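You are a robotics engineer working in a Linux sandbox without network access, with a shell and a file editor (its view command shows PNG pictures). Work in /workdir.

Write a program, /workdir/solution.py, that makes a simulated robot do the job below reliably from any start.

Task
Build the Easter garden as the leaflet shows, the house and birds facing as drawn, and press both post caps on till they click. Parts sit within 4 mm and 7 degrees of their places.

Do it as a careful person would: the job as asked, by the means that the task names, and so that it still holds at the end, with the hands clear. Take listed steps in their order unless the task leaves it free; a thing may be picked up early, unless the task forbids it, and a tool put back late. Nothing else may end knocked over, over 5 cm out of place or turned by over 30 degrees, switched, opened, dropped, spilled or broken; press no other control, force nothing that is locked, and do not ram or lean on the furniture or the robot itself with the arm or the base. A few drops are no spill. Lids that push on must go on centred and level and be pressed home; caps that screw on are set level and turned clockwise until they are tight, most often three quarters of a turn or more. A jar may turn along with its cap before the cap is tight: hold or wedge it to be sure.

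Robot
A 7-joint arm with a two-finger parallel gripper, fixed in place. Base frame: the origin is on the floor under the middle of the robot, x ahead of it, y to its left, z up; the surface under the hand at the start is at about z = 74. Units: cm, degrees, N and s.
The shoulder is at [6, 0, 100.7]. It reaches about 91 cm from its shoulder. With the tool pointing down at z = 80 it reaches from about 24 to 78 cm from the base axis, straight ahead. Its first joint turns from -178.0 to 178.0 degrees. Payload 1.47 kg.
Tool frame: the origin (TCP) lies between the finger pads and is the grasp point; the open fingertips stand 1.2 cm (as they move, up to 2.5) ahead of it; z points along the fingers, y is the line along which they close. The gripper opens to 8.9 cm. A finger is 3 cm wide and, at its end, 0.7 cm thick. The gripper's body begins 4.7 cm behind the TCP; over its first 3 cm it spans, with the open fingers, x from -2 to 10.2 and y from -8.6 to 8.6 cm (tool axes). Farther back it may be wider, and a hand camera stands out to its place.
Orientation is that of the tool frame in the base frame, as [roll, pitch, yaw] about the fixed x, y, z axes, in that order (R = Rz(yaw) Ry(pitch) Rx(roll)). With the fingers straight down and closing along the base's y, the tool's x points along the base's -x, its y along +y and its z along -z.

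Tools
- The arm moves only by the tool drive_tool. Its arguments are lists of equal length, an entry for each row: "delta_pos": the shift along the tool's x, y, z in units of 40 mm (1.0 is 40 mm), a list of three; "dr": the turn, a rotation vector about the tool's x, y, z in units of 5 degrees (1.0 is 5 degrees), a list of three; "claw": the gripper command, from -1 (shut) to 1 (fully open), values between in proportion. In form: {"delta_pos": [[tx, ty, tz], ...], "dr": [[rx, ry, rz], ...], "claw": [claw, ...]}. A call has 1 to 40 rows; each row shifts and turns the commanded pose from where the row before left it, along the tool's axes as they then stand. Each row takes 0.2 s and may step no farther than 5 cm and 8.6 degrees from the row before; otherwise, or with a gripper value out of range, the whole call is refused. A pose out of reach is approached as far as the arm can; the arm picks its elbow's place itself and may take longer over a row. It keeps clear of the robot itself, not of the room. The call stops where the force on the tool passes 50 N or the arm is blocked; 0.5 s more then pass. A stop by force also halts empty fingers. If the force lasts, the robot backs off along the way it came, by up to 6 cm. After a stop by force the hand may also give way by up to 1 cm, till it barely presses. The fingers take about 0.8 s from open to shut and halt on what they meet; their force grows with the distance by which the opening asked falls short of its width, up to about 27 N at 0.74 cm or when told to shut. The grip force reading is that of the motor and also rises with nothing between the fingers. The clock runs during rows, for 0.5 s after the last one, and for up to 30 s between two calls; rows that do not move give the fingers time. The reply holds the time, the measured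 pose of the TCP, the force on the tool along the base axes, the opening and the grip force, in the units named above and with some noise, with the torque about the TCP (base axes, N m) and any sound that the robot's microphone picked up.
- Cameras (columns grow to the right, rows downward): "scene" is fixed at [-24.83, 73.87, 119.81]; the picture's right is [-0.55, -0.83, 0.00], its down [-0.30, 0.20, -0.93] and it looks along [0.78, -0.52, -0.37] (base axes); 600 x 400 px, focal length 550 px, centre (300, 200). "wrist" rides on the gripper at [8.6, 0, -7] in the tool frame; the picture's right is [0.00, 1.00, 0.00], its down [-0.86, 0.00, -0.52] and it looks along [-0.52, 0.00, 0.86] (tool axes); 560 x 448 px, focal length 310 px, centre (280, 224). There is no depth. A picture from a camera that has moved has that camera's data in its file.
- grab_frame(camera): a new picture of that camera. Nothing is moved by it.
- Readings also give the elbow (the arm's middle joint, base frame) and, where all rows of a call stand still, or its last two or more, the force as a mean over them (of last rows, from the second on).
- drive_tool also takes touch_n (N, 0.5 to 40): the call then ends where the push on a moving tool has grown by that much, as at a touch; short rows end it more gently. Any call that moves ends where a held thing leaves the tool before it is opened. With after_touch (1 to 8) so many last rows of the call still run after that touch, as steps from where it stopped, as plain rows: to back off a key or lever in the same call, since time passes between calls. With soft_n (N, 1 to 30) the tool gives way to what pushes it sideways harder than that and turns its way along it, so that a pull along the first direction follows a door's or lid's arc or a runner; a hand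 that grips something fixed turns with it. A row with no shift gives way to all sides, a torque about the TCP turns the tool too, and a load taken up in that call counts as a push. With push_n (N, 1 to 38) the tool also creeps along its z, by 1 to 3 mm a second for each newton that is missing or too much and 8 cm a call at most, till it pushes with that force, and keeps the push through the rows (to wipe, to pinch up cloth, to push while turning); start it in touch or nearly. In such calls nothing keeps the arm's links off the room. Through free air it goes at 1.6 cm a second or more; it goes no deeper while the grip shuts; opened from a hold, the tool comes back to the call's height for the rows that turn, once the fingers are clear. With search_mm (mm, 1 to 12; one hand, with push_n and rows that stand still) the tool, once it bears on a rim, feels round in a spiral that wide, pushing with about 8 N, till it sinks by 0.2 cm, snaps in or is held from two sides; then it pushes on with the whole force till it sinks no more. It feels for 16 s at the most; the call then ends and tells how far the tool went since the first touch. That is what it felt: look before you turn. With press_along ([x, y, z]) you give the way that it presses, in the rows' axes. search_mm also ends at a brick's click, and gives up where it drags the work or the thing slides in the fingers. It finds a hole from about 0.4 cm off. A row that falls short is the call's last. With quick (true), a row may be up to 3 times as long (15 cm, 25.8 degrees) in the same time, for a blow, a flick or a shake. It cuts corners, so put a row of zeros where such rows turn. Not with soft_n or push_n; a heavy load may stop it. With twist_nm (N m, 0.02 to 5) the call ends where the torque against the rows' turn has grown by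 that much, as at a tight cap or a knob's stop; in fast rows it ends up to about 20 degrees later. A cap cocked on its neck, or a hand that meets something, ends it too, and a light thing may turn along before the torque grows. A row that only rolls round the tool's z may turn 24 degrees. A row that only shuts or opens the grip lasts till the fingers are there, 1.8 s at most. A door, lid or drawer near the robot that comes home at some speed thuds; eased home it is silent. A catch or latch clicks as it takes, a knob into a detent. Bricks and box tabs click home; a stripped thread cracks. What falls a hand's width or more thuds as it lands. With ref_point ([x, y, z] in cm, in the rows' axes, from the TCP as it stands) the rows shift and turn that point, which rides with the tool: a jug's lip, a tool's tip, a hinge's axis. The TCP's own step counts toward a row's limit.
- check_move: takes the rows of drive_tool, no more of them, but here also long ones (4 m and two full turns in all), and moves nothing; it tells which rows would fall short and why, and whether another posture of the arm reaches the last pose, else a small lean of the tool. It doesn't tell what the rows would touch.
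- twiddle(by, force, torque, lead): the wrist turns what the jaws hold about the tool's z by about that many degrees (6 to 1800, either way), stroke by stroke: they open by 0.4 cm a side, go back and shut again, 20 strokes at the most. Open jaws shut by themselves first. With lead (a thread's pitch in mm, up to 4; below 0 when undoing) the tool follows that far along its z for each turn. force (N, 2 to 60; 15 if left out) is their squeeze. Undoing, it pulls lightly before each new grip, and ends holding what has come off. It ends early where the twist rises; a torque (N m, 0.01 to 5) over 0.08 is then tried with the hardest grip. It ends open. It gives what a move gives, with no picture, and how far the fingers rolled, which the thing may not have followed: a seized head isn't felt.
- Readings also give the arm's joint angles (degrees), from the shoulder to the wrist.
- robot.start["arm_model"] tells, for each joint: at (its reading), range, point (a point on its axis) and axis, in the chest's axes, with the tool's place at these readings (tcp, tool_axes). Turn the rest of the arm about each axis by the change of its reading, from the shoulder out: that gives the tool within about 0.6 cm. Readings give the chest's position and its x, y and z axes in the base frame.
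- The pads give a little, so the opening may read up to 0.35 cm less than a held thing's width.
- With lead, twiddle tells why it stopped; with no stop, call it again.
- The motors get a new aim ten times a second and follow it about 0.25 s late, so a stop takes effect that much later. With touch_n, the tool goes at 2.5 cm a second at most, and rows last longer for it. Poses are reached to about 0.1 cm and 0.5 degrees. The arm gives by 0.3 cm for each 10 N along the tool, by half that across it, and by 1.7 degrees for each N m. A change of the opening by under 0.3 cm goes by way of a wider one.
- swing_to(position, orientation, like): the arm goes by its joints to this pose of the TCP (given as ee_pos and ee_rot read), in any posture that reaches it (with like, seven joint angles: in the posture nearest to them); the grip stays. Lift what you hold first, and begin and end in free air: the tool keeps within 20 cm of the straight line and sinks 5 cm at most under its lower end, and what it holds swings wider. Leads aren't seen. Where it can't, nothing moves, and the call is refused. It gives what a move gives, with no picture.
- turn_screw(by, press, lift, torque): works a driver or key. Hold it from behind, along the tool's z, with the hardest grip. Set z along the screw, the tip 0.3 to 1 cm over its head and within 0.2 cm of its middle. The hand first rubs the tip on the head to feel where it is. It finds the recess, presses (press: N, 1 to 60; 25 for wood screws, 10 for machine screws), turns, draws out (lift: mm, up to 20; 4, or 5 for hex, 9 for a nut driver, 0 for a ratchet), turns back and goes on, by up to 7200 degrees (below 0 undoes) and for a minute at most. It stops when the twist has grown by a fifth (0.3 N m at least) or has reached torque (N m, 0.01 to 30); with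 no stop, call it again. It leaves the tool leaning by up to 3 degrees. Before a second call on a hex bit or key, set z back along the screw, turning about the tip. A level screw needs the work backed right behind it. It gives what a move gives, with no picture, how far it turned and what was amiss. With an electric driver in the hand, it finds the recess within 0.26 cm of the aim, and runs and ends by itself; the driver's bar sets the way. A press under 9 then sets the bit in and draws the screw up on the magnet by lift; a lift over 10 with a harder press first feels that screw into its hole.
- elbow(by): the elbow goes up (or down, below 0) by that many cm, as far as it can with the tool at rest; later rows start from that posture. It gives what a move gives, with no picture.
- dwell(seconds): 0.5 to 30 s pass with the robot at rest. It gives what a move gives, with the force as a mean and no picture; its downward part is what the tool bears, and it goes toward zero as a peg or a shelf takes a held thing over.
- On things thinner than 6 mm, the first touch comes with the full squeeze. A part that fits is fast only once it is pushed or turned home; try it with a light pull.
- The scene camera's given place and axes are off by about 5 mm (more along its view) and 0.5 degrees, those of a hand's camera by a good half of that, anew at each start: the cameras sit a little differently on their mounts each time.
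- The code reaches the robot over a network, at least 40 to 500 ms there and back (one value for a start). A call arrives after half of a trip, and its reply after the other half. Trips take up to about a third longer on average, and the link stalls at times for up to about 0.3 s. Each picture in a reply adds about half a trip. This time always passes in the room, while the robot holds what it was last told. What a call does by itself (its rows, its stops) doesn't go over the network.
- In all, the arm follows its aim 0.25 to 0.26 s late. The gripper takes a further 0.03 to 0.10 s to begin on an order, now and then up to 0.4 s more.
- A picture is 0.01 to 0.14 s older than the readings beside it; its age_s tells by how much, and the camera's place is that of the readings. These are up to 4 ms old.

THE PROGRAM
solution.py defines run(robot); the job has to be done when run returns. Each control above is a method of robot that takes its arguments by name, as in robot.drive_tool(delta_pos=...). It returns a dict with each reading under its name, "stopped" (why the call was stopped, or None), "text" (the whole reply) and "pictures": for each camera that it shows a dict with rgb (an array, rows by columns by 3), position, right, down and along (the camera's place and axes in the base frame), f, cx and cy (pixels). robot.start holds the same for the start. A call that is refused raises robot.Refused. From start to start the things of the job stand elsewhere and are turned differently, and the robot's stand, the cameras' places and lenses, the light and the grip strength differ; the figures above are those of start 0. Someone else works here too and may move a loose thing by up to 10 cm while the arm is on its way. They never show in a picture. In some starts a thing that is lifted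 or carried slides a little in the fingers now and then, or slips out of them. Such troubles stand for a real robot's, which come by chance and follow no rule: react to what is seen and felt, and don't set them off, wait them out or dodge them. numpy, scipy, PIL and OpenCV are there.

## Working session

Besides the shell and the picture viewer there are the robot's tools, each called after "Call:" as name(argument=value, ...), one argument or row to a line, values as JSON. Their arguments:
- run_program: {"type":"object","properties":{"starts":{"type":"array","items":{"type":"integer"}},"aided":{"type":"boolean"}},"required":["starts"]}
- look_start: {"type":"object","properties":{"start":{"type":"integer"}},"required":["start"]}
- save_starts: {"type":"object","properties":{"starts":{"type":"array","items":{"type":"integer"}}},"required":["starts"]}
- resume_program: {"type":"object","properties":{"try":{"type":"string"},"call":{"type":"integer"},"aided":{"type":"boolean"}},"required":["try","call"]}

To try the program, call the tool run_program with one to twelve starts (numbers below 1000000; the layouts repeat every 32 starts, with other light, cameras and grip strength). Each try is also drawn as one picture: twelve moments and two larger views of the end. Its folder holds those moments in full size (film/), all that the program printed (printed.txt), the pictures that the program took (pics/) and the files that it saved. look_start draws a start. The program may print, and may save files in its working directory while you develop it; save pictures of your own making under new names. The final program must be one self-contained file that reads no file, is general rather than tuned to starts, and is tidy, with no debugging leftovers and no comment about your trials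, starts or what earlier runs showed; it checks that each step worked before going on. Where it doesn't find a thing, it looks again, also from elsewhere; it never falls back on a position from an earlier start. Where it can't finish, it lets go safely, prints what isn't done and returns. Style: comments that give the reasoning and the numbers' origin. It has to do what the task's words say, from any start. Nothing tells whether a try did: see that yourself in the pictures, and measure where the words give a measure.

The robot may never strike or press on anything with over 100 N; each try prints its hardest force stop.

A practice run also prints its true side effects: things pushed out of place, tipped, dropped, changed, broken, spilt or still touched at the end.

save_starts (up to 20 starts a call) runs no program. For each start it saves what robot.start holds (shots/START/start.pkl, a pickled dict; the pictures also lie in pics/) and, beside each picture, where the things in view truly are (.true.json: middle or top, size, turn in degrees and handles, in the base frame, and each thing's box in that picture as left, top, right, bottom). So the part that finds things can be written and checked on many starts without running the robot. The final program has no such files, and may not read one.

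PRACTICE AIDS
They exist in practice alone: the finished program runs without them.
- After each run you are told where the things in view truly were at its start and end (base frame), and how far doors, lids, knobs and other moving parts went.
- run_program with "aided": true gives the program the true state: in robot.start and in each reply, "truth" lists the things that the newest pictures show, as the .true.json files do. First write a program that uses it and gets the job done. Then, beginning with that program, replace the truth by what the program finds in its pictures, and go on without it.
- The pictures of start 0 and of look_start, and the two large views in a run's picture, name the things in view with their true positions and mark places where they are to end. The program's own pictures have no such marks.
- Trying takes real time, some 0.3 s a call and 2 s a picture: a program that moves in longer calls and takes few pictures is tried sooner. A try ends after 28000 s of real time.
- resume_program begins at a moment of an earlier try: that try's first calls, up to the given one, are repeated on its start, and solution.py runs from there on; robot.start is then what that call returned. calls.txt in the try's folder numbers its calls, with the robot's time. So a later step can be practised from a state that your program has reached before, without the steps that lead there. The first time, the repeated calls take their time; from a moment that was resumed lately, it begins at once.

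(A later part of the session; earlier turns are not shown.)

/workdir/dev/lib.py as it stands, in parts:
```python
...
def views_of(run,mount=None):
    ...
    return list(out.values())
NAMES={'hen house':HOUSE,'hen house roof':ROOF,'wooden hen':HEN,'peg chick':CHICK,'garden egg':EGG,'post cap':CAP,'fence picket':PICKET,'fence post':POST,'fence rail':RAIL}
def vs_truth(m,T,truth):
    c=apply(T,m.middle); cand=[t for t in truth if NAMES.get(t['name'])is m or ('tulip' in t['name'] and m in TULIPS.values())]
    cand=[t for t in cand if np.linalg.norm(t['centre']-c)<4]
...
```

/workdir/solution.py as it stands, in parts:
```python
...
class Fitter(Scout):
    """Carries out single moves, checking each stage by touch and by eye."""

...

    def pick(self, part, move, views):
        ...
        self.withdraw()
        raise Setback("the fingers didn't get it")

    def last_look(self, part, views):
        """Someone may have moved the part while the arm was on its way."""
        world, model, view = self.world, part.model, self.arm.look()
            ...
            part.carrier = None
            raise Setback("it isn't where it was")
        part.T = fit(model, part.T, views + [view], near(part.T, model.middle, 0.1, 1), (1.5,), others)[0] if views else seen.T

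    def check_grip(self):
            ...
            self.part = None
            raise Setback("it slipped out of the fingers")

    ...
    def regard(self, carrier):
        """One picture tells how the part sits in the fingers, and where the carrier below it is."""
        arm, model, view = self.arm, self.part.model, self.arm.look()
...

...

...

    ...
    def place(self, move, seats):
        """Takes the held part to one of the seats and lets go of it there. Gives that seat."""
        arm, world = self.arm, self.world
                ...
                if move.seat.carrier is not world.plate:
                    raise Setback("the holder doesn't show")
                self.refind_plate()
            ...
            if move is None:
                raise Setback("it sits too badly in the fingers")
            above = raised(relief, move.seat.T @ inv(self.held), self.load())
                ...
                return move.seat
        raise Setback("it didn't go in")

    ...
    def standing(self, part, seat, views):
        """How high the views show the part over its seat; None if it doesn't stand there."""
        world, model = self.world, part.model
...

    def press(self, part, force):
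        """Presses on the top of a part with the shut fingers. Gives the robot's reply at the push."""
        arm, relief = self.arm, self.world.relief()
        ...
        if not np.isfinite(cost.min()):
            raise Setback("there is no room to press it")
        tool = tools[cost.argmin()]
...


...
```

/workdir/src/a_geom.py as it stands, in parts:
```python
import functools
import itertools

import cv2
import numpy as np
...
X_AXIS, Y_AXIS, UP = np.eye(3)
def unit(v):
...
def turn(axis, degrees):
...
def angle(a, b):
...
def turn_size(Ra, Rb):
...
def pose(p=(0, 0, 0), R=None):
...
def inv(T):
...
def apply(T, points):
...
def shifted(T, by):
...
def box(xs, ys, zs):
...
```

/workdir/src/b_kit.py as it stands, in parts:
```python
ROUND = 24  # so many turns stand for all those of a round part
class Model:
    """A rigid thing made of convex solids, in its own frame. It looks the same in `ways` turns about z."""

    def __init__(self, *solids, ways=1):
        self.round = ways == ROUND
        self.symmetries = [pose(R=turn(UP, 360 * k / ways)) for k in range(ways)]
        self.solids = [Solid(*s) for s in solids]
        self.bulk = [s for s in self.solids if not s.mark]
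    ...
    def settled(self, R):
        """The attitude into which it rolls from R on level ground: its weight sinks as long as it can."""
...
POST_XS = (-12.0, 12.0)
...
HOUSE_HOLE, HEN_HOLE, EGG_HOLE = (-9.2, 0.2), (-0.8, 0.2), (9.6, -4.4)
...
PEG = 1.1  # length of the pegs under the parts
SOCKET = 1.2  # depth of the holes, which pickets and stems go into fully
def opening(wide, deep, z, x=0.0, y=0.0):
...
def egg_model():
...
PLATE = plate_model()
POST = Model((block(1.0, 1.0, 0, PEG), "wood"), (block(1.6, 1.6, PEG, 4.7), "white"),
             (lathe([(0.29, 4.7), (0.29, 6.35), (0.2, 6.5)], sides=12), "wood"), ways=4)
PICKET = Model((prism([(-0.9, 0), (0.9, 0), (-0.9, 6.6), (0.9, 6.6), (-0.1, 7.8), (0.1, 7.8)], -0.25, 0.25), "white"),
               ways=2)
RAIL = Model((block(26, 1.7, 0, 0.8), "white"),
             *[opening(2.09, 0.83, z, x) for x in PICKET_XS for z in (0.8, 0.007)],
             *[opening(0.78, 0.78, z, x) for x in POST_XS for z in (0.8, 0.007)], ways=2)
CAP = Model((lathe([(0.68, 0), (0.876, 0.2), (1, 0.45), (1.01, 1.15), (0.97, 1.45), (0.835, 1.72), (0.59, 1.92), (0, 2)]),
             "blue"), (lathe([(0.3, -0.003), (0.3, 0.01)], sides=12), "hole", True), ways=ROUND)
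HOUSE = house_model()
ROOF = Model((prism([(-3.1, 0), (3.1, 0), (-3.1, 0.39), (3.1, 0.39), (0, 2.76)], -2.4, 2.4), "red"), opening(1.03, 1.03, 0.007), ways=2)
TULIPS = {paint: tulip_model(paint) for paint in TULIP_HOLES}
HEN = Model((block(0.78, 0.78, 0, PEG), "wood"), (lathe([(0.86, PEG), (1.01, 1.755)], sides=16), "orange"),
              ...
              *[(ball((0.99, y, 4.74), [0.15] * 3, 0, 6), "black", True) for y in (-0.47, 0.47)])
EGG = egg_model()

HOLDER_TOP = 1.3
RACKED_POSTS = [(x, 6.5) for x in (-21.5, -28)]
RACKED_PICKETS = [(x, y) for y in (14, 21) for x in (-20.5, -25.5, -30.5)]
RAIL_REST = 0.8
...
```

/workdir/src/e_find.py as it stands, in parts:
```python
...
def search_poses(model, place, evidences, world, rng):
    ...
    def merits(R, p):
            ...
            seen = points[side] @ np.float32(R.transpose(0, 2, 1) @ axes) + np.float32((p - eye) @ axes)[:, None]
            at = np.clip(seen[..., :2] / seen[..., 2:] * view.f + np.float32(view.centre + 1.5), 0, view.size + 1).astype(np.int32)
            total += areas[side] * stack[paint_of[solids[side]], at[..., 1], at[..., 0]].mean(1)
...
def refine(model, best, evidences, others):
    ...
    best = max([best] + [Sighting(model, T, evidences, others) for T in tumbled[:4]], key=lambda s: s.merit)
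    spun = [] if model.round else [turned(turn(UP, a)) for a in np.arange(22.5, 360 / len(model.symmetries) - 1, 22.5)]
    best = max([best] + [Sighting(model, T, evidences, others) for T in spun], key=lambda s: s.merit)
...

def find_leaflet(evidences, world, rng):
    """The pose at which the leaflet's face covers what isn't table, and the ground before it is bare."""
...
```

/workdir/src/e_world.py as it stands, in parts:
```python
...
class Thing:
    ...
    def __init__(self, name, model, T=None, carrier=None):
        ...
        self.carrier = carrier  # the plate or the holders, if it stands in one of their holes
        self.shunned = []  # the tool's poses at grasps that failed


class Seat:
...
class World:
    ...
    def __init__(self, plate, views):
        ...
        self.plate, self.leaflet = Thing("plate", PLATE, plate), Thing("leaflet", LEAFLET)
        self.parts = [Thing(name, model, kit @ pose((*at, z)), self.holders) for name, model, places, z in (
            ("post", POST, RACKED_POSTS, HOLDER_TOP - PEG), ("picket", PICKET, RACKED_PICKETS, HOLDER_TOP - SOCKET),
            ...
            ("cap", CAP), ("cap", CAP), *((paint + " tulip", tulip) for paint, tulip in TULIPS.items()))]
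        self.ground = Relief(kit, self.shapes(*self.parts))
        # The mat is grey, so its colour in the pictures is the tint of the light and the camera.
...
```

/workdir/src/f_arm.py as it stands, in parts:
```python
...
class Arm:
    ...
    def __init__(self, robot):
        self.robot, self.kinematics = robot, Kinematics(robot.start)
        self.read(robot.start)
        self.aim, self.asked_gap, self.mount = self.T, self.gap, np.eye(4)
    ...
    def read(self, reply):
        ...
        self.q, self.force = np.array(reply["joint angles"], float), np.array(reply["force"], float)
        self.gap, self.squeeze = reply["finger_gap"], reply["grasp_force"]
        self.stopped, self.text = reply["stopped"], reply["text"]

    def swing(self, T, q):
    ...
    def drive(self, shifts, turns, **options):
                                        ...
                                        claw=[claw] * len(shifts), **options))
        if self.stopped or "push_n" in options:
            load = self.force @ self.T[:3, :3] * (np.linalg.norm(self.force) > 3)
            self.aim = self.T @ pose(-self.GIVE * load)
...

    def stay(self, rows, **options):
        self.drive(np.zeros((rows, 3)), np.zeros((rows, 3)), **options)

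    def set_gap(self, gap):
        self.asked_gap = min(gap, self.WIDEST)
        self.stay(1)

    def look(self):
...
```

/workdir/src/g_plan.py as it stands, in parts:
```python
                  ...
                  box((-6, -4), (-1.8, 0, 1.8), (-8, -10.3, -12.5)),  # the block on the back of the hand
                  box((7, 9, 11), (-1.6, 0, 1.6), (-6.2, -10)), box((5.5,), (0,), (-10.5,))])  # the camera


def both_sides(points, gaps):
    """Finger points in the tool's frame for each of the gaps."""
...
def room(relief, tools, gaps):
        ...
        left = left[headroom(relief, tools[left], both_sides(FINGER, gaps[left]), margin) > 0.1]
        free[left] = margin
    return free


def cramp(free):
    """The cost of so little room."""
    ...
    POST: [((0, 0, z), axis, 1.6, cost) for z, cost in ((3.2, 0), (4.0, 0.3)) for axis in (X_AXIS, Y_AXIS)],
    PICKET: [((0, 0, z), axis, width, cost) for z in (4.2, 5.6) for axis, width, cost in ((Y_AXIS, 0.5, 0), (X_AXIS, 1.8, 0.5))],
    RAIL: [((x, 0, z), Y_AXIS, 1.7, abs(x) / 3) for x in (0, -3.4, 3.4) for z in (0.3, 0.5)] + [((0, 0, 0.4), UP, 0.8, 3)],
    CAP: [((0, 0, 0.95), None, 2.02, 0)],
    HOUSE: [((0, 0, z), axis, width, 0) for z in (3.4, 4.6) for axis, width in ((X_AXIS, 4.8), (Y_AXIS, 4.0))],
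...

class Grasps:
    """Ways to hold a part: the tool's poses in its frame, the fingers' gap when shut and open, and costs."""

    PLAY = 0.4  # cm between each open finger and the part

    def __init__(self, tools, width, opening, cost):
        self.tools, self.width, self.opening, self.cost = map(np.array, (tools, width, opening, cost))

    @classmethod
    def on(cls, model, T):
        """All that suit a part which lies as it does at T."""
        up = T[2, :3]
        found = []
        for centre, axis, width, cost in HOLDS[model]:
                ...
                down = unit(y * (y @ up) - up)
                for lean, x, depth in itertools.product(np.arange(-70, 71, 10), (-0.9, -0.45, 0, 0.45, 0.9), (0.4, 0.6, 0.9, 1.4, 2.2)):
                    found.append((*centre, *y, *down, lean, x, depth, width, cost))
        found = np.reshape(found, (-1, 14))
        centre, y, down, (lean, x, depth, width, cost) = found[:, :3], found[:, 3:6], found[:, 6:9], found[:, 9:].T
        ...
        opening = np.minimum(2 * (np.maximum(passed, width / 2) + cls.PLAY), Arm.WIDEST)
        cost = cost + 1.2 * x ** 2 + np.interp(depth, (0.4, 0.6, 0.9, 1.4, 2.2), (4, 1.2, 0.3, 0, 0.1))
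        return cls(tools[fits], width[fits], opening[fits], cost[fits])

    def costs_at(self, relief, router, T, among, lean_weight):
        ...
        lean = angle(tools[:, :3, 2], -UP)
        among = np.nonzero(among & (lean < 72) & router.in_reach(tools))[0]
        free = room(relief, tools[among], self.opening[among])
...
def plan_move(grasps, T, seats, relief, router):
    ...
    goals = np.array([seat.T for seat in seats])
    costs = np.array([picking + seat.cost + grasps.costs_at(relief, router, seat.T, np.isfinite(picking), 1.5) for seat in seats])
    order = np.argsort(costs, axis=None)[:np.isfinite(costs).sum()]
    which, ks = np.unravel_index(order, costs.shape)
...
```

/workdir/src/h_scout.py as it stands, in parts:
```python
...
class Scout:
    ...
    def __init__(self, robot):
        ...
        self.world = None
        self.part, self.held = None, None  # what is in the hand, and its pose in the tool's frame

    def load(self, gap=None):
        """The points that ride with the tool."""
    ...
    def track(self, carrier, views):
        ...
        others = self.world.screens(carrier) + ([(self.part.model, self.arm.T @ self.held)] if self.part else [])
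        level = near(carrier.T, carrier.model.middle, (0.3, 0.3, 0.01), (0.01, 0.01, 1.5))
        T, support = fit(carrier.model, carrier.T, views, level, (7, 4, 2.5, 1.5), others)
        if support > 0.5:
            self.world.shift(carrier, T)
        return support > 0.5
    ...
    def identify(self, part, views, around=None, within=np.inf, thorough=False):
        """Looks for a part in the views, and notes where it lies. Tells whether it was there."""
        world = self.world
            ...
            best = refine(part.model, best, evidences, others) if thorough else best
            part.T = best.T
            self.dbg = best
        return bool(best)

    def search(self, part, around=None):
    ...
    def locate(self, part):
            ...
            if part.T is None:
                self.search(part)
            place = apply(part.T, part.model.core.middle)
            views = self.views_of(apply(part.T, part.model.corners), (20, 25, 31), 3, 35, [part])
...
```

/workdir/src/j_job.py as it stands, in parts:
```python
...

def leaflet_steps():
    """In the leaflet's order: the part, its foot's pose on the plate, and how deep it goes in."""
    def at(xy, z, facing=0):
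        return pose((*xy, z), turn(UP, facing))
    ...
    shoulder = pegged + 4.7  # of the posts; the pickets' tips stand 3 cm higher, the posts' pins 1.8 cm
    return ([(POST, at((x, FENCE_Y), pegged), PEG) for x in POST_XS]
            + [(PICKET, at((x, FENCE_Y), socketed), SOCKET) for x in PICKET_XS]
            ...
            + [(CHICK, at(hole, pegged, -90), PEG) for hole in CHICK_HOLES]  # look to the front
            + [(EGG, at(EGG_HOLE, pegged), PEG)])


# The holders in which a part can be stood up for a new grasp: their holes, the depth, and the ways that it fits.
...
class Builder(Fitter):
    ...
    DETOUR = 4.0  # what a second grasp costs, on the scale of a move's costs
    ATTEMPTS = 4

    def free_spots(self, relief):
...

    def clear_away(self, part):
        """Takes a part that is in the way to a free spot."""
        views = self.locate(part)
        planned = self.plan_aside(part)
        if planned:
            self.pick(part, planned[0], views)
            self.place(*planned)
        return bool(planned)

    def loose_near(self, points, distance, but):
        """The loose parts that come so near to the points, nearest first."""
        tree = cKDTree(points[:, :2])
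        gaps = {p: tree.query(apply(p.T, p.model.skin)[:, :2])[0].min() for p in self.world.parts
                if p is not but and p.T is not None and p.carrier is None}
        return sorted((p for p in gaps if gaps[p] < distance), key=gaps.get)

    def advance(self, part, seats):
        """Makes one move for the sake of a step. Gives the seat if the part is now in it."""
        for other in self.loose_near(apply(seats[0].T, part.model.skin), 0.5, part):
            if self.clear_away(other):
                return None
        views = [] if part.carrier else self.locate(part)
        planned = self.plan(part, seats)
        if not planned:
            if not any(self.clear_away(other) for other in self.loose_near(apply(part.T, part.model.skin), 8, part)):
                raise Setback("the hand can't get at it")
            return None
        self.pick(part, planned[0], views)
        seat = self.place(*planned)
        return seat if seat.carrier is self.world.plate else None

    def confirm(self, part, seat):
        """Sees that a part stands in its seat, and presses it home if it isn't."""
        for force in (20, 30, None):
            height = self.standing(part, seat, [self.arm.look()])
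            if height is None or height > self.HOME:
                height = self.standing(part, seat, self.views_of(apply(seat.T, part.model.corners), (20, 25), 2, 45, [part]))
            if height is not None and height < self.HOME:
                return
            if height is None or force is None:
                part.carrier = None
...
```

```bash
cd /workdir; cp -r src /tmp/src_ctx2; mkdir -p dev/old; cp -r src dev/old/src_ctx2; python3 - <<'EOF'
import re
def sub(f, a, b, n=1):
    s = open(f).read(); assert s.count(a) >= 1, (f, a); open(f, 'w').write(s.replace(a, b) if n == 0 else s.replace(a, b, n))
g = 'src/g_plan.py'
sub(g, '''        free[left] = margin
    return free
''', '''        free[left] = margin
        if margin == 0.2:  # more counts only where the rest of the hand has room to spare as well
            left = left[headroom(relief, tools[left], HAND, 2.0) > 1.0]
    return free
''')
sub(g, '''    PICKET: [((0, 0, z), axis, width, cost) for z in (4.2, 5.6) for axis, width, cost in ((Y_AXIS, 0.5, 0), (X_AXIS, 1.8, 0.5))],
    RAIL: [((x, 0, z), Y_AXIS, 1.7, abs(x) / 3) for x in (0, -3.4, 3.4) for z in (0.3, 0.5)] + [((0, 0, 0.4), UP, 0.8, 3)],
''', '''    PICKET: [((0, y, z), axis, width, cost) for z in (4.2, 5.6)
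             for y, axis, width, cost in ((0, Y_AXIS, 0.5, 0), (-0.24, X_AXIS, 1.8, 0.5), (0.24, X_AXIS, 1.8, 0.5))],
    RAIL: [((x, 0, z), Y_AXIS, 1.7, abs(x) / 3) for x in (0, -3.4, 3.4) for z in (0.25, 0.55)] + [((0, 0, 0.4), UP, 0.8, 3)],
''')
sub(g, '''    """Ways to hold a part: the tool's poses in its frame, the fingers' gap when shut and open, and costs."""

    PLAY = 0.4  # cm between each open finger and the part

    def __init__(self, tools, width, opening, cost):
        self.tools, self.width, self.opening, self.cost = map(np.array, (tools, width, opening, cost))
''', '''    """Ways to hold a part: the tool's poses in its frame, the fingers' gap when shut and open, and costs.

    `blind` is a further cost, for setting the part into a hole when the camera can't see its foot.
    """

    PLAY = 0.4  # cm between each open finger and the part
    # Where the hold lies on the pads: from their middle line and back from the tip. The corners reach flat things.
    ON_PADS = [*itertools.product((-0.9, -0.45, 0, 0.45, 0.9), (0.4, 0.6, 0.9, 1.4, 2.2)), (-1.25, 0.25), (1.25, 0.25)]

    def __init__(self, tools, width, opening, cost, blind=0.0):
        self.tools, self.width, self.opening, self.cost, self.blind = map(np.array, (tools, width, opening, cost, blind))
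''')
sub(g, '''                for lean, x, depth in itertools.product(np.arange(-70, 71, 10), (-0.9, -0.45, 0, 0.45, 0.9), (0.4, 0.6, 0.9, 1.4, 2.2)):
                    found.append((*centre, *y, *down, lean, x, depth, width, cost))
''', '''                found += [(*centre, *y, *down, lean, *on_pads, width, cost) for lean in range(-70, 71, 10) for on_pads in cls.ON_PADS]
''')
sub(g, '''        cost = cost + 1.2 * x ** 2 + np.interp(depth, (0.4, 0.6, 0.9, 1.4, 2.2), (4, 1.2, 0.3, 0, 0.1))
        return cls(tools[fits], width[fits], opening[fits], cost[fits])
''', '''        cost = cost + 1.2 * x ** 2 + np.interp(depth, (0.25, 0.4, 0.6, 0.9, 1.4, 2.2), (9, 4, 1.2, 0.3, 0, 0.1))
        sight = angle(tools[:, :3, :3] @ CAMERA_PLACE + tools[:, :3, 3], UP)
        blind = FOOT_IN_SIGHT.get(model, 0) * np.interp(sight, (30, 45, 55), (6, 2, 0))
        return cls(tools[fits], width[fits], opening[fits], cost[fits], blind[fits])
''')
sub(g, "(lean < 72)", "(lean < 85)")
sub(g, '''    costs = np.array([picking + seat.cost + grasps.costs_at(relief, router, seat.T, np.isfinite(picking), 1.5) for seat in seats])
''', '''    costs = np.array([picking + seat.cost + grasps.blind * (seat.depth > 0)
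                      + grasps.costs_at(relief, router, seat.T, np.isfinite(picking), 1.5) for seat in seats])
''')
sub(g, '''

class Grasps:''', '''# Flat pads don't square a round body, so the camera has to see how its peg or stem stands.
FOOT_IN_SIGHT = {CHICK: 1.0, EGG: 2.0, **{tulip: 0.4 for tulip in TULIPS.values()}}


class Grasps:''')
sub(g, '''  # the camera

''', '''  # the camera
CAMERA_PLACE = np.array([8.6, 0, -7])

''')
sub('src/e_find.py', "seen[..., :2] / seen[..., 2:] * view.f + np.float32", "seen[..., :2] / np.maximum(seen[..., 2:], 0.5) * view.f + np.float32")
a = 'src/a_geom.py'
sub(a, '''    """A rigid thing made of convex solids, in its own frame. It looks the same in `ways` turns about z."""

    def __init__(self, *solids, ways=1):
        self.round = ways == ROUND
        self.symmetries = [pose(R=turn(UP, 360 * k / ways)) for k in range(ways)]
''', '''    """A rigid thing made of convex solids, in its own frame. It looks the same in `ways` turns about z."""

    def __init__(self, *solids, ways=1):
        self.ways, self.round = ways, ways == ROUND
        self.symmetries = [pose(R=turn(UP, 360 * k / ways)) for k in range(ways)]
''')
sub('src/e_find.py', "360 / len(model.symmetries) - 1", "360 / model.ways - 1")
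sub('src/b_kit.py', '''for x in POST_XS for z in (0.8, 0.007)], ways=2)
''', '''for x in POST_XS for z in (0.8, 0.007)], ways=2)
RAIL.symmetries += [S @ pose((0, 0, 0.8), turn(X_AXIS, 180)) for S in RAIL.symmetries]  # either face may be on top
''')
f = 'src/f_arm.py'
sub(f, '''        self.robot, self.kinematics = robot, Kinematics(robot.start)
''', '''        self.robot, self.kinematics, self.clicks = robot, Kinematics(robot.start), 0
''')
sub(f, '''        self.gap, self.squeeze = reply["finger_gap"], reply["grasp_force"]
        self.stopped, self.text = reply["stopped"], reply["text"]
''', '''        self.gap, self.stopped = reply["finger_gap"], reply["stopped"]
        self.clicks += bool(re.search("heard:.*(snap|click)", reply["text"]))
''')
sub(f, '''        if self.stopped or "push_n" in options:
''', '''        if self.stopped:  # the command then stays where the tool is, but for what the load bends the arm
''')
sub(f, '''    def stay(self, rows, **options):
        self.drive(np.zeros((rows, 3)), np.zeros((rows, 3)), **options)

    def set_gap(self, gap):
        self.asked_gap = min(gap, self.WIDEST)
        self.stay(1)
''', '''    def rise(self, height, step=1.5, **options):
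        self.line(shifted(self.aim, height * UP), step, **options)

    def set_gap(self, gap):
        self.asked_gap = min(gap, self.WIDEST)
        self.line(self.aim)
''')
sub(a, "import itertools\n", "import itertools\nimport re\n")
w = 'src/e_world.py'
sub(w, '''        self.shunned = []  # the tool's poses at grasps that failed
''', '''        self.shunned = []  # the tool's poses at grasps that failed
        self.lost_at = None  # where it was when it last left the fingers by mishap
''')
h = 'src/h_scout.py'
sub(h, '''        self.part, self.held = None, None  # what is in the hand, and its pose in the tool's frame
''', '''        self.part, self.held = None, None  # what is in the hand, and its pose in the tool's frame
        self.lay, self.grip = None, None  # its pose before it was taken, and the fingers' gap on it
''')
sub(h, '''        level = near(carrier.T, carrier.model.middle, (0.3, 0.3, 0.01), (0.01, 0.01, 1.5))
        T, support = fit(carrier.model, carrier.T, views, level, (7, 4, 2.5, 1.5), others)
        if support > 0.5:
''', '''
        def from_shift(by):
            T = shifted(carrier.T, by)
            level = near(T, carrier.model.middle, (0.3, 0.3, 0.01), (0.01, 0.01, 1.5))
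            return fit(carrier.model, T, views, level, (7, 4, 2.5, 1.5), others)

        T, support = from_shift(np.zeros(3))
        if support < 0.6:  # the fit pulls in from about 0.4 cm
            T, support = max(map(from_shift, box(*[(-0.7, 0, 0.7)] * 2, (0,))), key=lambda f: f[1])
        if support > 0.5:
''')
sub(h, '''            part.T = best.T
            self.dbg = best
        return bool(best)
''', '''            part.T = best.T
        return best
''')
sub(h, '''and notes where it lies. Tells whether it was there."""''', '''and notes where it lies. Gives the sighting, or None."""''')
sub(h, '''                self.search(part)
''', '''                self.search(part, part.lost_at)
''')
EOF
cat > src/i_fit.py <<'EOF'


# ---------------------------------------------------------------------------------------------
# Picking up, setting in and pressing home
# ---------------------------------------------------------------------------------------------

# How far a held part's heading may be off, and how far off it still goes in (degrees). The rail's
# ends and a peg's corners have 0.1 cm to spare; flat pads square the other parts well enough.
HEADING = {RAIL: (0.3, 0.5), HEN: (2, 5), CHICK: (3, 5), EGG: (3, 5)}


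class Fitter(Scout):
    """Carries out single moves, checking each stage by touch and by eye."""

    LIGHT = 3.5  # N; enough for a hole's chamfer to lead the foot in, too little to tip the part in the fingers
    FIRM = 10.0  # N; once the hole holds the foot
    HOME = 0.2  # cm that a part may stand proud, half of what the task allows

    def pick(self, part, move, views):
        arm, relief = self.arm, self.world.relief()
        self.open_to(move.opening, relief)
        self.travel(approach_to(part.T @ move.tool), relief)
        self.last_look(part, views)
        tool = part.T @ move.tool
        arm.line(along_tool(tool, -3.0), step=1.0, touch_n=4)
        if not arm.stopped:
            arm.line(tool, step=0.5, touch_n=4)
        if np.linalg.norm(arm.T[:3, 3] - tool[:3, 3]) < 0.35:
            arm.set_gap(0)
            if -0.45 < arm.gap - move.width < 0.25:  # the pads give by up to 0.35 cm
                # The fingers have centred the part; along the pads it is where they found it.
                self.held = pose(apply(inv(arm.T), tool[:3, 3]) * [1, 0, 1]) @ inv(move.tool)
                self.part, self.lay, self.grip = part, part.T, arm.gap
                part.T = part.carrier = None
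                arm.rise(1.5, step=0.4)
                return self.check_grip()
            arm.set_gap(max(move.opening, arm.gap + 0.5))
        part.carrier = None
        part.shunned.append(tool)
        self.withdraw()
        raise Setback("the fingers didn't get it")

    def last_look(self, part, views):
        """Someone may have moved the part while the arm was on its way."""
        world, model, view = self.world, part.model, self.arm.look()
        if part.carrier:
            self.track(part.carrier, [view])
        others = world.screens(part)
        T, support = fit(model, part.T, [view], near(part.T, model.middle, (0.2, 0.2, 0.02), (1, 1, 3)), others=others)
        shift, turned = differ(model, T, part.T)
        if support < 0.5 or shift > (0.4 if part.carrier else 0.2) or turned > 8:
            part.carrier = None
            raise Setback("it isn't where it was")
        part.T = fit(model, part.T, views + [view], near(part.T, model.middle, 0.1, 1), (1.5,), others)[0] if views else T

    def check_grip(self):
        if self.arm.gap < 0.5 * self.grip:
            self.part.lost_at = np.r_[self.arm.T[:2, 3], self.world.kit[2, 3] + 1]
            self.part = None
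            raise Setback("it slipped out of the fingers")

    def withdraw(self):
        self.arm.line(along_tool(self.arm.aim, -3.0), step=0.75)
        self.arm.rise(3)

    def regard(self, carrier):
        """One picture tells how the part sits in the fingers, and where the carrier below it is."""
        self.check_grip()
        view = self.arm.look()
        self.held = in_fingers(self.part.model, self.held, view)
        return carrier is self.world.mat or self.track(carrier, [view])

    def place(self, move, seats):
        """Takes the held part to one of the seats and lets go of it there. Gives that seat."""
        arm, world = self.arm, self.world
        for _ in range(4):
            relief = world.relief()
            self.travel(raised(relief, move.seat.T @ inv(self.held), self.load()), relief)
            if not self.regard(move.seat.carrier):
                if move.seat.carrier is not world.plate:
                    raise Setback("the holder doesn't show")
                self.refind_plate()
                continue
            if np.abs(apply(move.tool @ self.held, self.part.model.corners) - self.part.model.corners).max() > 0.3:
                move = self.replan(move, seats, relief)
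            above = raised(relief, move.seat.T @ inv(self.held), self.load())
            if turn_size(above[:3, :3], arm.aim[:3, :3]) < 25 and np.linalg.norm(above[:3, 3] - arm.aim[:3, 3]) < 4:
                arm.line(above)
                (self.insert if move.seat.depth else self.set_down)(move.seat)
                self.let_go(move.opening, move.seat.carrier)
                return move.seat
        raise Setback("it doesn't come to rest over its place")

    def replan(self, move, seats, relief):
        """With the part as it really sits in the fingers, another of the seats may suit the hand better."""
        now = (self.arm.T @ self.held)[:3, :3]
        nearby = [Seat(s.carrier, s.on_carrier, s.depth, s.cost + turn_size(s.T[:3, :3], now) / 30) for s in seats]
        move = plan_move(Grasps([inv(self.held)], [move.width], [move.opening], [0.0]), None, nearby, relief, self.router)
        if move is None:
            raise Setback("it sits too badly in the fingers")
        return move

    def over(self, seat, height, off=(0, 0, 0)):
        """The tool's pose with the part so high over its seat, and off by (x, y, degrees) in the seat's frame."""
        return shifted(seat.T @ pose((*off[:2], 0), turn(UP, off[2])) @ inv(self.held), height * UP)

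    def proud(self, seat):
        return (self.arm.T @ self.held)[2, 3] - seat.T[2, 3]

    def set_down(self, seat):
        self.arm.line(self.over(seat, 0.7), step=0.5, touch_n=4)
        if not self.arm.stopped:
            self.arm.line(self.over(seat, -0.8), step=0.1, touch_n=2)
        self.check_grip()

    def insert(self, seat):
        """From straight above, gets the part into its seat, with a new look and a wider search each time round."""
        arm = self.arm
        for breadth in (1, 1.6, 2.5):
            arm.line(self.over(seat, seat.depth + 0.6), step=0.5, touch_n=4)
            if arm.stopped:
                arm.rise(0.6)
            self.regard(seat.carrier)
            if turn_size(self.over(seat, 0)[:3, :3], arm.aim[:3, :3]) > 12:
                break  # the hand's room wasn't checked for that
            if self.feel_in(seat, breadth):
                return
        arm.rise(1.0)
        raise Setback("it didn't go in")

    def feel_in(self, seat, breadth):
        """Dabs the foot at the hole, each time where the misses so far leave the best odds. Tells whether it went in.

        A hole takes the foot only from 0.1 cm off, and the joints' friction lets the arm stray by
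        as much. Sliding the foot over the rim instead would tip the part or drag the loose plate.
        """
        arm, rng = self.arm, self.rng
        doubt, slack = HEADING.get(self.part.model, (0, 360))
        sight = unit(seat.T[:3, 3] - apply(self.over(seat, 0), CAMERA_PLACE))
        guesses = breadth * rng.standard_t(3, (3000, 3)) * (0.06, 0.06, doubt)
        guesses[:, :2] += breadth * 0.07 * rng.standard_t(3, (3000, 1)) * (sight @ seat.T[:3, :2])  # one picture tells depth badly
        guesses[0], odds, rim = 0, np.ones(len(guesses)), None

        def takes(feet, window):
            return np.exp(-0.5 * (((feet[:, None] - guesses) / (window, window, slack)) ** 2).sum(-1))

        chances = takes(guesses[:400], 0.08)
        for _ in range(12):
            arm.line(self.over(seat, seat.depth + 0.25, guesses[(chances @ odds).argmax()]), step=0.3, touch_n=self.LIGHT)
            height = self.sink(seat)
            if height < self.HOME + 0.1 or (height < seat.depth - 0.6 and seat.depth < 2 and self.held_sideways()):
                return True
            if height < seat.depth - 0.3:  # caught askew
                arm.rise(seat.depth + 0.3 - height, step=0.4)
                return False
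            if rim is None and height > seat.depth + 0.1:  # it hangs lower than thought, so also farther along the line of sight
                lower = sight * (height - seat.depth) / max(-sight[2], 0.5)
                self.held = inv(arm.T) @ shifted(arm.T @ self.held, np.r_[lower[:2], seat.depth - height])
            rim = height
            foot = inv(seat.T) @ arm.T @ self.held
            odds *= 1 - 0.85 * takes(np.r_[foot[:2, 3], np.degrees(np.arctan2(foot[1, 0], foot[0, 0]))][None], 0.06)[0]
        return False

    def sink(self, seat):
        """Lowers the part as long as it gains ground. Gives how proud it then stands.

        The arm stops 0.25 s late and takes 30 N a cm, so at 0.2 cm a second it overshoots by 1.5 N.
        A touch also takes the strain out of the arm, so that the next push starts better centred.
        """
        arm, before = self.arm, seat.depth
        arm.rise(seat.depth - 0.6 - self.proud(seat), step=0.04, touch_n=self.LIGHT)
        while self.HOME < self.proud(seat) < before - 0.03:
            before = self.proud(seat)
            if arm.stopped and before > 0.6:
                arm.rise(-0.5, step=0.04, touch_n=self.LIGHT)
            else:
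                arm.rise(-before - 0.5, step=0.1, touch_n=self.FIRM if before < 0.6 else self.LIGHT)
        self.check_grip()
        return self.proud(seat)

    def held_sideways(self):
        """Whether a hole holds the foot: along the fingers' closing line the part can't give way in them."""
        arm, start = self.arm, self.arm.aim
        arm.line(start @ pose((0, 0.35, 0)), step=0.04, touch_n=2.5)
        held = bool(arm.stopped)
        arm.line(start)
        return held

    def let_go(self, opening, carrier):
        arm, part = self.arm, self.part
        arm.line(arm.T)  # takes the load off, so that nothing springs when the fingers open
        part.T, part.carrier = arm.T @ self.held, None if carrier is self.world.mat else carrier
        self.part = None
        arm.set_gap(opening)
        self.withdraw()

    def standing(self, part, seat, views):
        """How high the views show the part over its seat; None if it doesn't stand there."""
        model, others = part.model, self.world.screens(part)
        self.track(seat.carrier, views)
        guesses = [shifted(seat.T, height * UP) for height in np.arange(0, seat.depth, 0.45)]
        fits = [fit(model, T, views, near(T, (0, 0, 0), (0.04, 0.04, 0.2), 2), others=others) for T in guesses]
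        T, support = max(fits, key=lambda f: f[1] - 0.1 * abs(f[0][2, 3] - seat.T[2, 3]))
        height = T[2, 3] - seat.T[2, 3]
        shift, turned = differ(model, T, shifted(seat.T, height * UP))
        if support < 0.55 or shift > 0.3 or turned > 5.5:
            return None
        part.T = T
        return height

    def press(self, part, force):
        """Presses on the top of a part with the shut fingers."""
        arm, relief = self.arm, self.world.relief()
        points = apply(part.T, part.model.points)
        top = points[points[:, 2] > points[:, 2].max() - 0.1]
        top = np.r_[top[:, :2].mean(0), top[:, 2].max()]
        down = [self.world.plate.T[:3, :3] @ turn(UP, a) @ turn(X_AXIS, 180) for a in range(0, 360, 15)]
        tools = np.array([pose(top + (fingertip(0) + 0.3) * UP, R) for R in down])
        q, good = self.router.postures(relief, tools)
        free = room(relief, tools, 0.0)
        cost = np.where(good & (free >= 0), cramp(free) + strain_of(q) + np.abs(q - arm.q).max(1) / 180, np.inf)
        if not np.isfinite(cost.min()):
            raise Setback("there is no room to press it")
        tool = tools[cost.argmin()]
        self.open_to(0.0, relief)
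        self.travel(tool, relief)
        arm.rise(-1.5 - force * Arm.GIVE[2], step=0.15, touch_n=force)
        arm.line(shifted(tool, 5 * UP))
EOF
python3 - <<'EOF'
f='/workdir/src/e_find.py'; s=open(f).read()
new = '''def in_fingers(model, held, view):
    """A held part's pose in the tool's frame, as the view shows it; it was `held` before."""
    tool, T = view.tool, view.tool @ held
    pinch = tool @ pose((0, 0, fingertip(view.gap) - 1))
    centre, sight = apply(inv(T), pinch[:3, 3]), unit(apply(T, model.middle) - view.T[:3, 3])
    across = unit(np.cross(tool[:3, 1], sight))
    axes = np.array([across, tool[:3, 1], np.cross(across, tool[:3, 1])]).T

    def fitted(guess, shift, degrees):
        return fit(model, guess, [view], near(guess, centre, (shift, 0.02, 0.02), degrees, axes))

    best, support = fitted(T, 0.04, 1.2)
    down = tool[:3, 1] * tool[2, 1] - UP
    slides = [(shifted(pinch @ pose(R=turn(Y_AXIS, a)) @ inv(pinch) @ T, drop * down), abs(a) / 30 + abs(drop))
              for a in (0, -8, 8, -20, 20) for drop in (-0.3, 0, 0.4, 0.8)]
    for guess, size in slides:
        slid, merit = fitted(guess, 0.15, (1.2, 4, 1.2))
        if merit - 0.12 - 0.05 * size > support:
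            best, support = slid, merit - 0.12 - 0.05 * size
    if model in (CHICK, EGG):
        spun = [fitted(best @ pose(R=turn(UP, a)), 0.04, 3) for a in range(-42, 46, 6)]
        best = max(spun, key=lambda f: f[1])[0]
    return inv(tool) @ best


def find_leaflet('''
open(f,'w').write(s.replace('def find_leaflet(', new, 1))

f='/workdir/src/j_job.py'; s=open(f).read()
head = s[:s.index('    def clear_away(self, part):')]
head = head.replace('''def leaflet_steps():
    """In the leaflet's order: the part, its foot's pose on the plate, and how deep it goes in."""
''', '''class Step:
    """One part's place on the plate: its foot's pose there, and how deep it goes in."""

    def __init__(self, model, on_plate, depth):
        self.model, self.on_plate, self.depth = model, on_plate, depth
        self.part, self.seat, self.moves = None, None, 0  # the part that stands there and how; the moves spent

    def seats(self, plate):
        return [Seat(plate, self.on_plate @ S, self.depth) for S in self.model.symmetries]


def leaflet_steps():
    """The steps in the leaflet's order."""
''').replace('''    return ([(POST, at''', '''    rows = ([(POST, at''').replace('''            + [(EGG, at(EGG_HOLE, pegged), PEG)])
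''', '''            + [(EGG, at(EGG_HOLE, pegged), PEG)])
    return [Step(*row) for row in rows]
''').replace('''    ATTEMPTS = 4
''', '''    MOVES = 10  # for one step; most take one or two

    def __init__(self, robot):
        super().__init__(robot)
        self.steps = leaflet_steps()
''')
tail = '''    def clear_away(self, part):
        """Takes a part to a free spot. Tells whether the hand could get at it."""
        views = [] if part.carrier else self.locate(part)
        planned = self.plan_aside(part)
        if planned:
            self.pick(part, planned[0], views)
            self.place(*planned)
        return bool(planned)

    def parts_near(self, points, distance, but, built_in=()):
        """The loose parts, and those of the given models on the plate, that come so near to the points; nearest first."""
        tree = cKDTree(points[:, :2])
        gaps = {p: tree.query(apply(p.T, p.model.skin)[:, :2])[0].min() for p in self.world.parts
                if p is not but and p.T is not None and (p.carrier is None or p.carrier is self.world.plate and p.model in built_in)}
        return sorted((p for p in gaps if gaps[p] < distance), key=lambda p: (p.carrier is not None, gaps[p]))

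    def make_room(self, part, seat):
        """Clears away what keeps the hand from the part's seat, or from the part itself."""
        if any(self.clear_away(other) for other in self.parts_near(apply(seat.T, part.model.skin), 5, part)):
            return
        for other in self.parts_near(apply(part.T, part.model.skin), 8, part, (HEN, CHICK, EGG, *TULIPS.values())):
            if self.clear_away(other) and self.clear_away(part):
                return
        raise Setback("the hand can't get at it")

    def advance(self, part, seats):
        """Makes one move for the sake of a step. Gives the seat if the part is now in it."""
        if any(self.clear_away(other) for other in self.parts_near(apply(seats[0].T, part.model.skin), 0.5, part)):
            return None
        views = [] if part.carrier is self.world.holders else self.locate(part)
        nearest = min(seats, key=lambda seat: turn_size(seat.T[:3, :3], part.T[:3, :3]))
        shift, turned = differ(part.model, part.T, nearest.T)
        if shift < 0.3 and turned < 6:  # it only looked wrong, or has dropped in
            part.carrier = self.world.plate
            return nearest
        planned = self.plan(part, seats)
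        if not planned:
            return self.make_room(part, seats[0])
        self.pick(part, planned[0], views)
        seat = self.place(*planned)
        return seat if seat.carrier is self.world.plate else None

    def confirm(self, part, seat):
        """Sees that a part stands in its seat, and presses it home if it isn't."""
        for force in (10, 20, None):
            height = self.standing(part, seat, [self.arm.look()])
            if height is None or height > self.HOME:
                height = self.standing(part, seat, self.views_of(apply(seat.T, part.model.corners), (20, 25), 2, 45, [part]))
            if height is not None and height < self.HOME + 0.1 * (force is None):
                return
            if height is None or force is None:
                part.carrier = None
                raise Setback("it doesn't stand in its place")
            self.press(part, force)

    def click_on(self, cap, clicks):
        """Presses a cap until the microphone has heard more than so many clicks."""
        for force in (25, 33, 40):
            if self.arm.clicks == clicks:
                self.press(cap, force)
        if self.arm.clicks == clicks:
            raise Setback("it didn't click")

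    def recover(self):
        """Gets the hand empty and into free air."""
        if self.part is None:
            return
        try:
            self.check_grip()
            model, relief = self.part.model, self.world.relief()
            stops = self.rests(model, model.settled(self.lay[:3, :3]), relief)
            grasp = Grasps([inv(self.held)], [self.arm.gap], [self.arm.gap + 1.2], [0.0])
            move = plan_move(grasp, None, stops, relief, self.router)
            if move:
                self.place(move, stops)
        except Setback as setback:
            print(f"While setting it down: {setback}.")
        if self.part:  # as it is, straight down on a free spot
            relief = self.world.relief()
            try:
                self.travel(raised(relief, pose(self.free_spots(relief)[0], self.arm.aim[:3, :3]), self.load()), relief)
            except Setback:
                pass
            self.arm.rise(self.world.kit[2, 3] - self.arm.aim[2, 3], step=0.4, touch_n=3)
            self.let_go(self.arm.gap + 1.2, self.world.mat)

    def is_done(self, step):
        return step.seat is not None and step.part.carrier is self.world.plate

    def work_on(self, step):
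        """Spends one move on a step."""
        world = self.world
        taken = [other.part for other in self.steps if other is not step]
        if step.part is None:
            step.part = min((p for p in world.parts if p.model is step.model and p not in taken), key=lambda p: p.T is None)
            step.clicks = self.arm.clicks
        step.seat, step.moves = None, step.moves + 1
        try:
            seat = self.advance(step.part, step.seats(world.plate))
            if seat:
                self.confirm(step.part, seat)
                if step.model is CAP:
                    self.click_on(step.part, step.clicks)
                step.seat = seat
        except Setback as setback:
            print(f"The {step.part.name}: {setback}.")
            self.recover()

    def inspect(self):
        """Looks the garden over once more, since a later move may have knocked an earlier part."""
        plate = self.world.plate
        views = self.views_of(apply(plate.T, PLATE.corners), (27, 32), 4, 35, self.world.things())
        for step in self.steps:
            height = self.standing(step.part, step.seat, views)
            if height is None or height > self.HOME + 0.1:
                print(f"The {step.part.name} needs a second look.")
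                step.seat = None

    def build(self):
        """Tells whether the garden was finished."""
        for _ in range(3):
            try:
                self.get_bearings()
                break
            except Setback as setback:
                print(f"While looking around: {setback}.")
        else:
            return False
        for inspected in (False, True):
            while (step := next((s for s in self.steps if not self.is_done(s)), None)):
                if step.moves == self.MOVES:
                    return False
                self.work_on(step)
            if not inspected:
                self.inspect()
        return True


def run(robot):
    builder = Builder(robot)
    finished = builder.build()
    builder.arm.rise(8)
    if finished:
        print("The garden is built, and both caps have clicked.")
    else:
        print("Not done:", ", ".join(NAMES[s.model] for s in builder.steps if not builder.is_done(s)) + ".")
'''
open(f,'w').write(head+tail)

f='/workdir/src/b_kit.py'; s=open(f).read()
s=s.replace('''EGG = egg_model()
''','''EGG = egg_model()
NAMES = {POST: "post", PICKET: "picket", RAIL: "rail", CAP: "cap", HOUSE: "house", ROOF: "roof", HEN: "hen",
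         CHICK: "chick", EGG: "egg", **{tulip: paint + " tulip" for paint, tulip in TULIPS.items()}}
''')
open(f,'w').write(s)
f='/workdir/src/e_world.py'; s=open(f).read()
a=s.index('        self.parts = [Thing(name, model, kit'); b=s.index('        self.ground = Relief(kit')
s=s[:a]+'''        self.parts = [Thing(NAMES[model], model, kit @ pose((*at, z)), self.holders) for model, places, z in (
            (POST, RACKED_POSTS, HOLDER_TOP - PEG), (PICKET, RACKED_PICKETS, HOLDER_TOP - SOCKET),
            (RAIL, [(0, 0)], RAIL_REST)) for at in places]
        # Large and plain parts come first: once found, they no longer pass for others.
        self.parts += [Thing(NAMES[model], model) for model in (ROOF, HOUSE, HEN, CHICK, CHICK, EGG, CAP, CAP, *TULIPS.values())]
'''+s[b:]
open(f,'w').write(s)
EOF
sed -i "s/^NAMES={'hen house'/TNAMES={'hen house'/; s/if NAMES.get(t\['name'\])/if TNAMES.get(t['name'])/" dev/lib.py; cat src/*.py > /tmp/s.py; python3 -m pyflakes /tmp/s.py; python3 -c "import sys; print(sys.version)"
```

```text
3.13.15 (main, Aug  5 2026, 12:25:43) [GCC 15.3.0]Traceback (most recent call last):
  File "<stdin>", line 67, in <module>
  File "<stdin>", line 3, in sub
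AssertionError: ('src/a_geom.py', '    """A rigid thing made of convex solids, in its own frame. It looks the same in `ways` turns about z."""\n\n    def __init__(self, *solids, ways=1):\n        self.round = ways == ROUND\n        self.symmetries = [pose(R=turn(UP, 360 * k / ways)) for k in range(ways)]\n')
python3.13: No module named pyflakes
```

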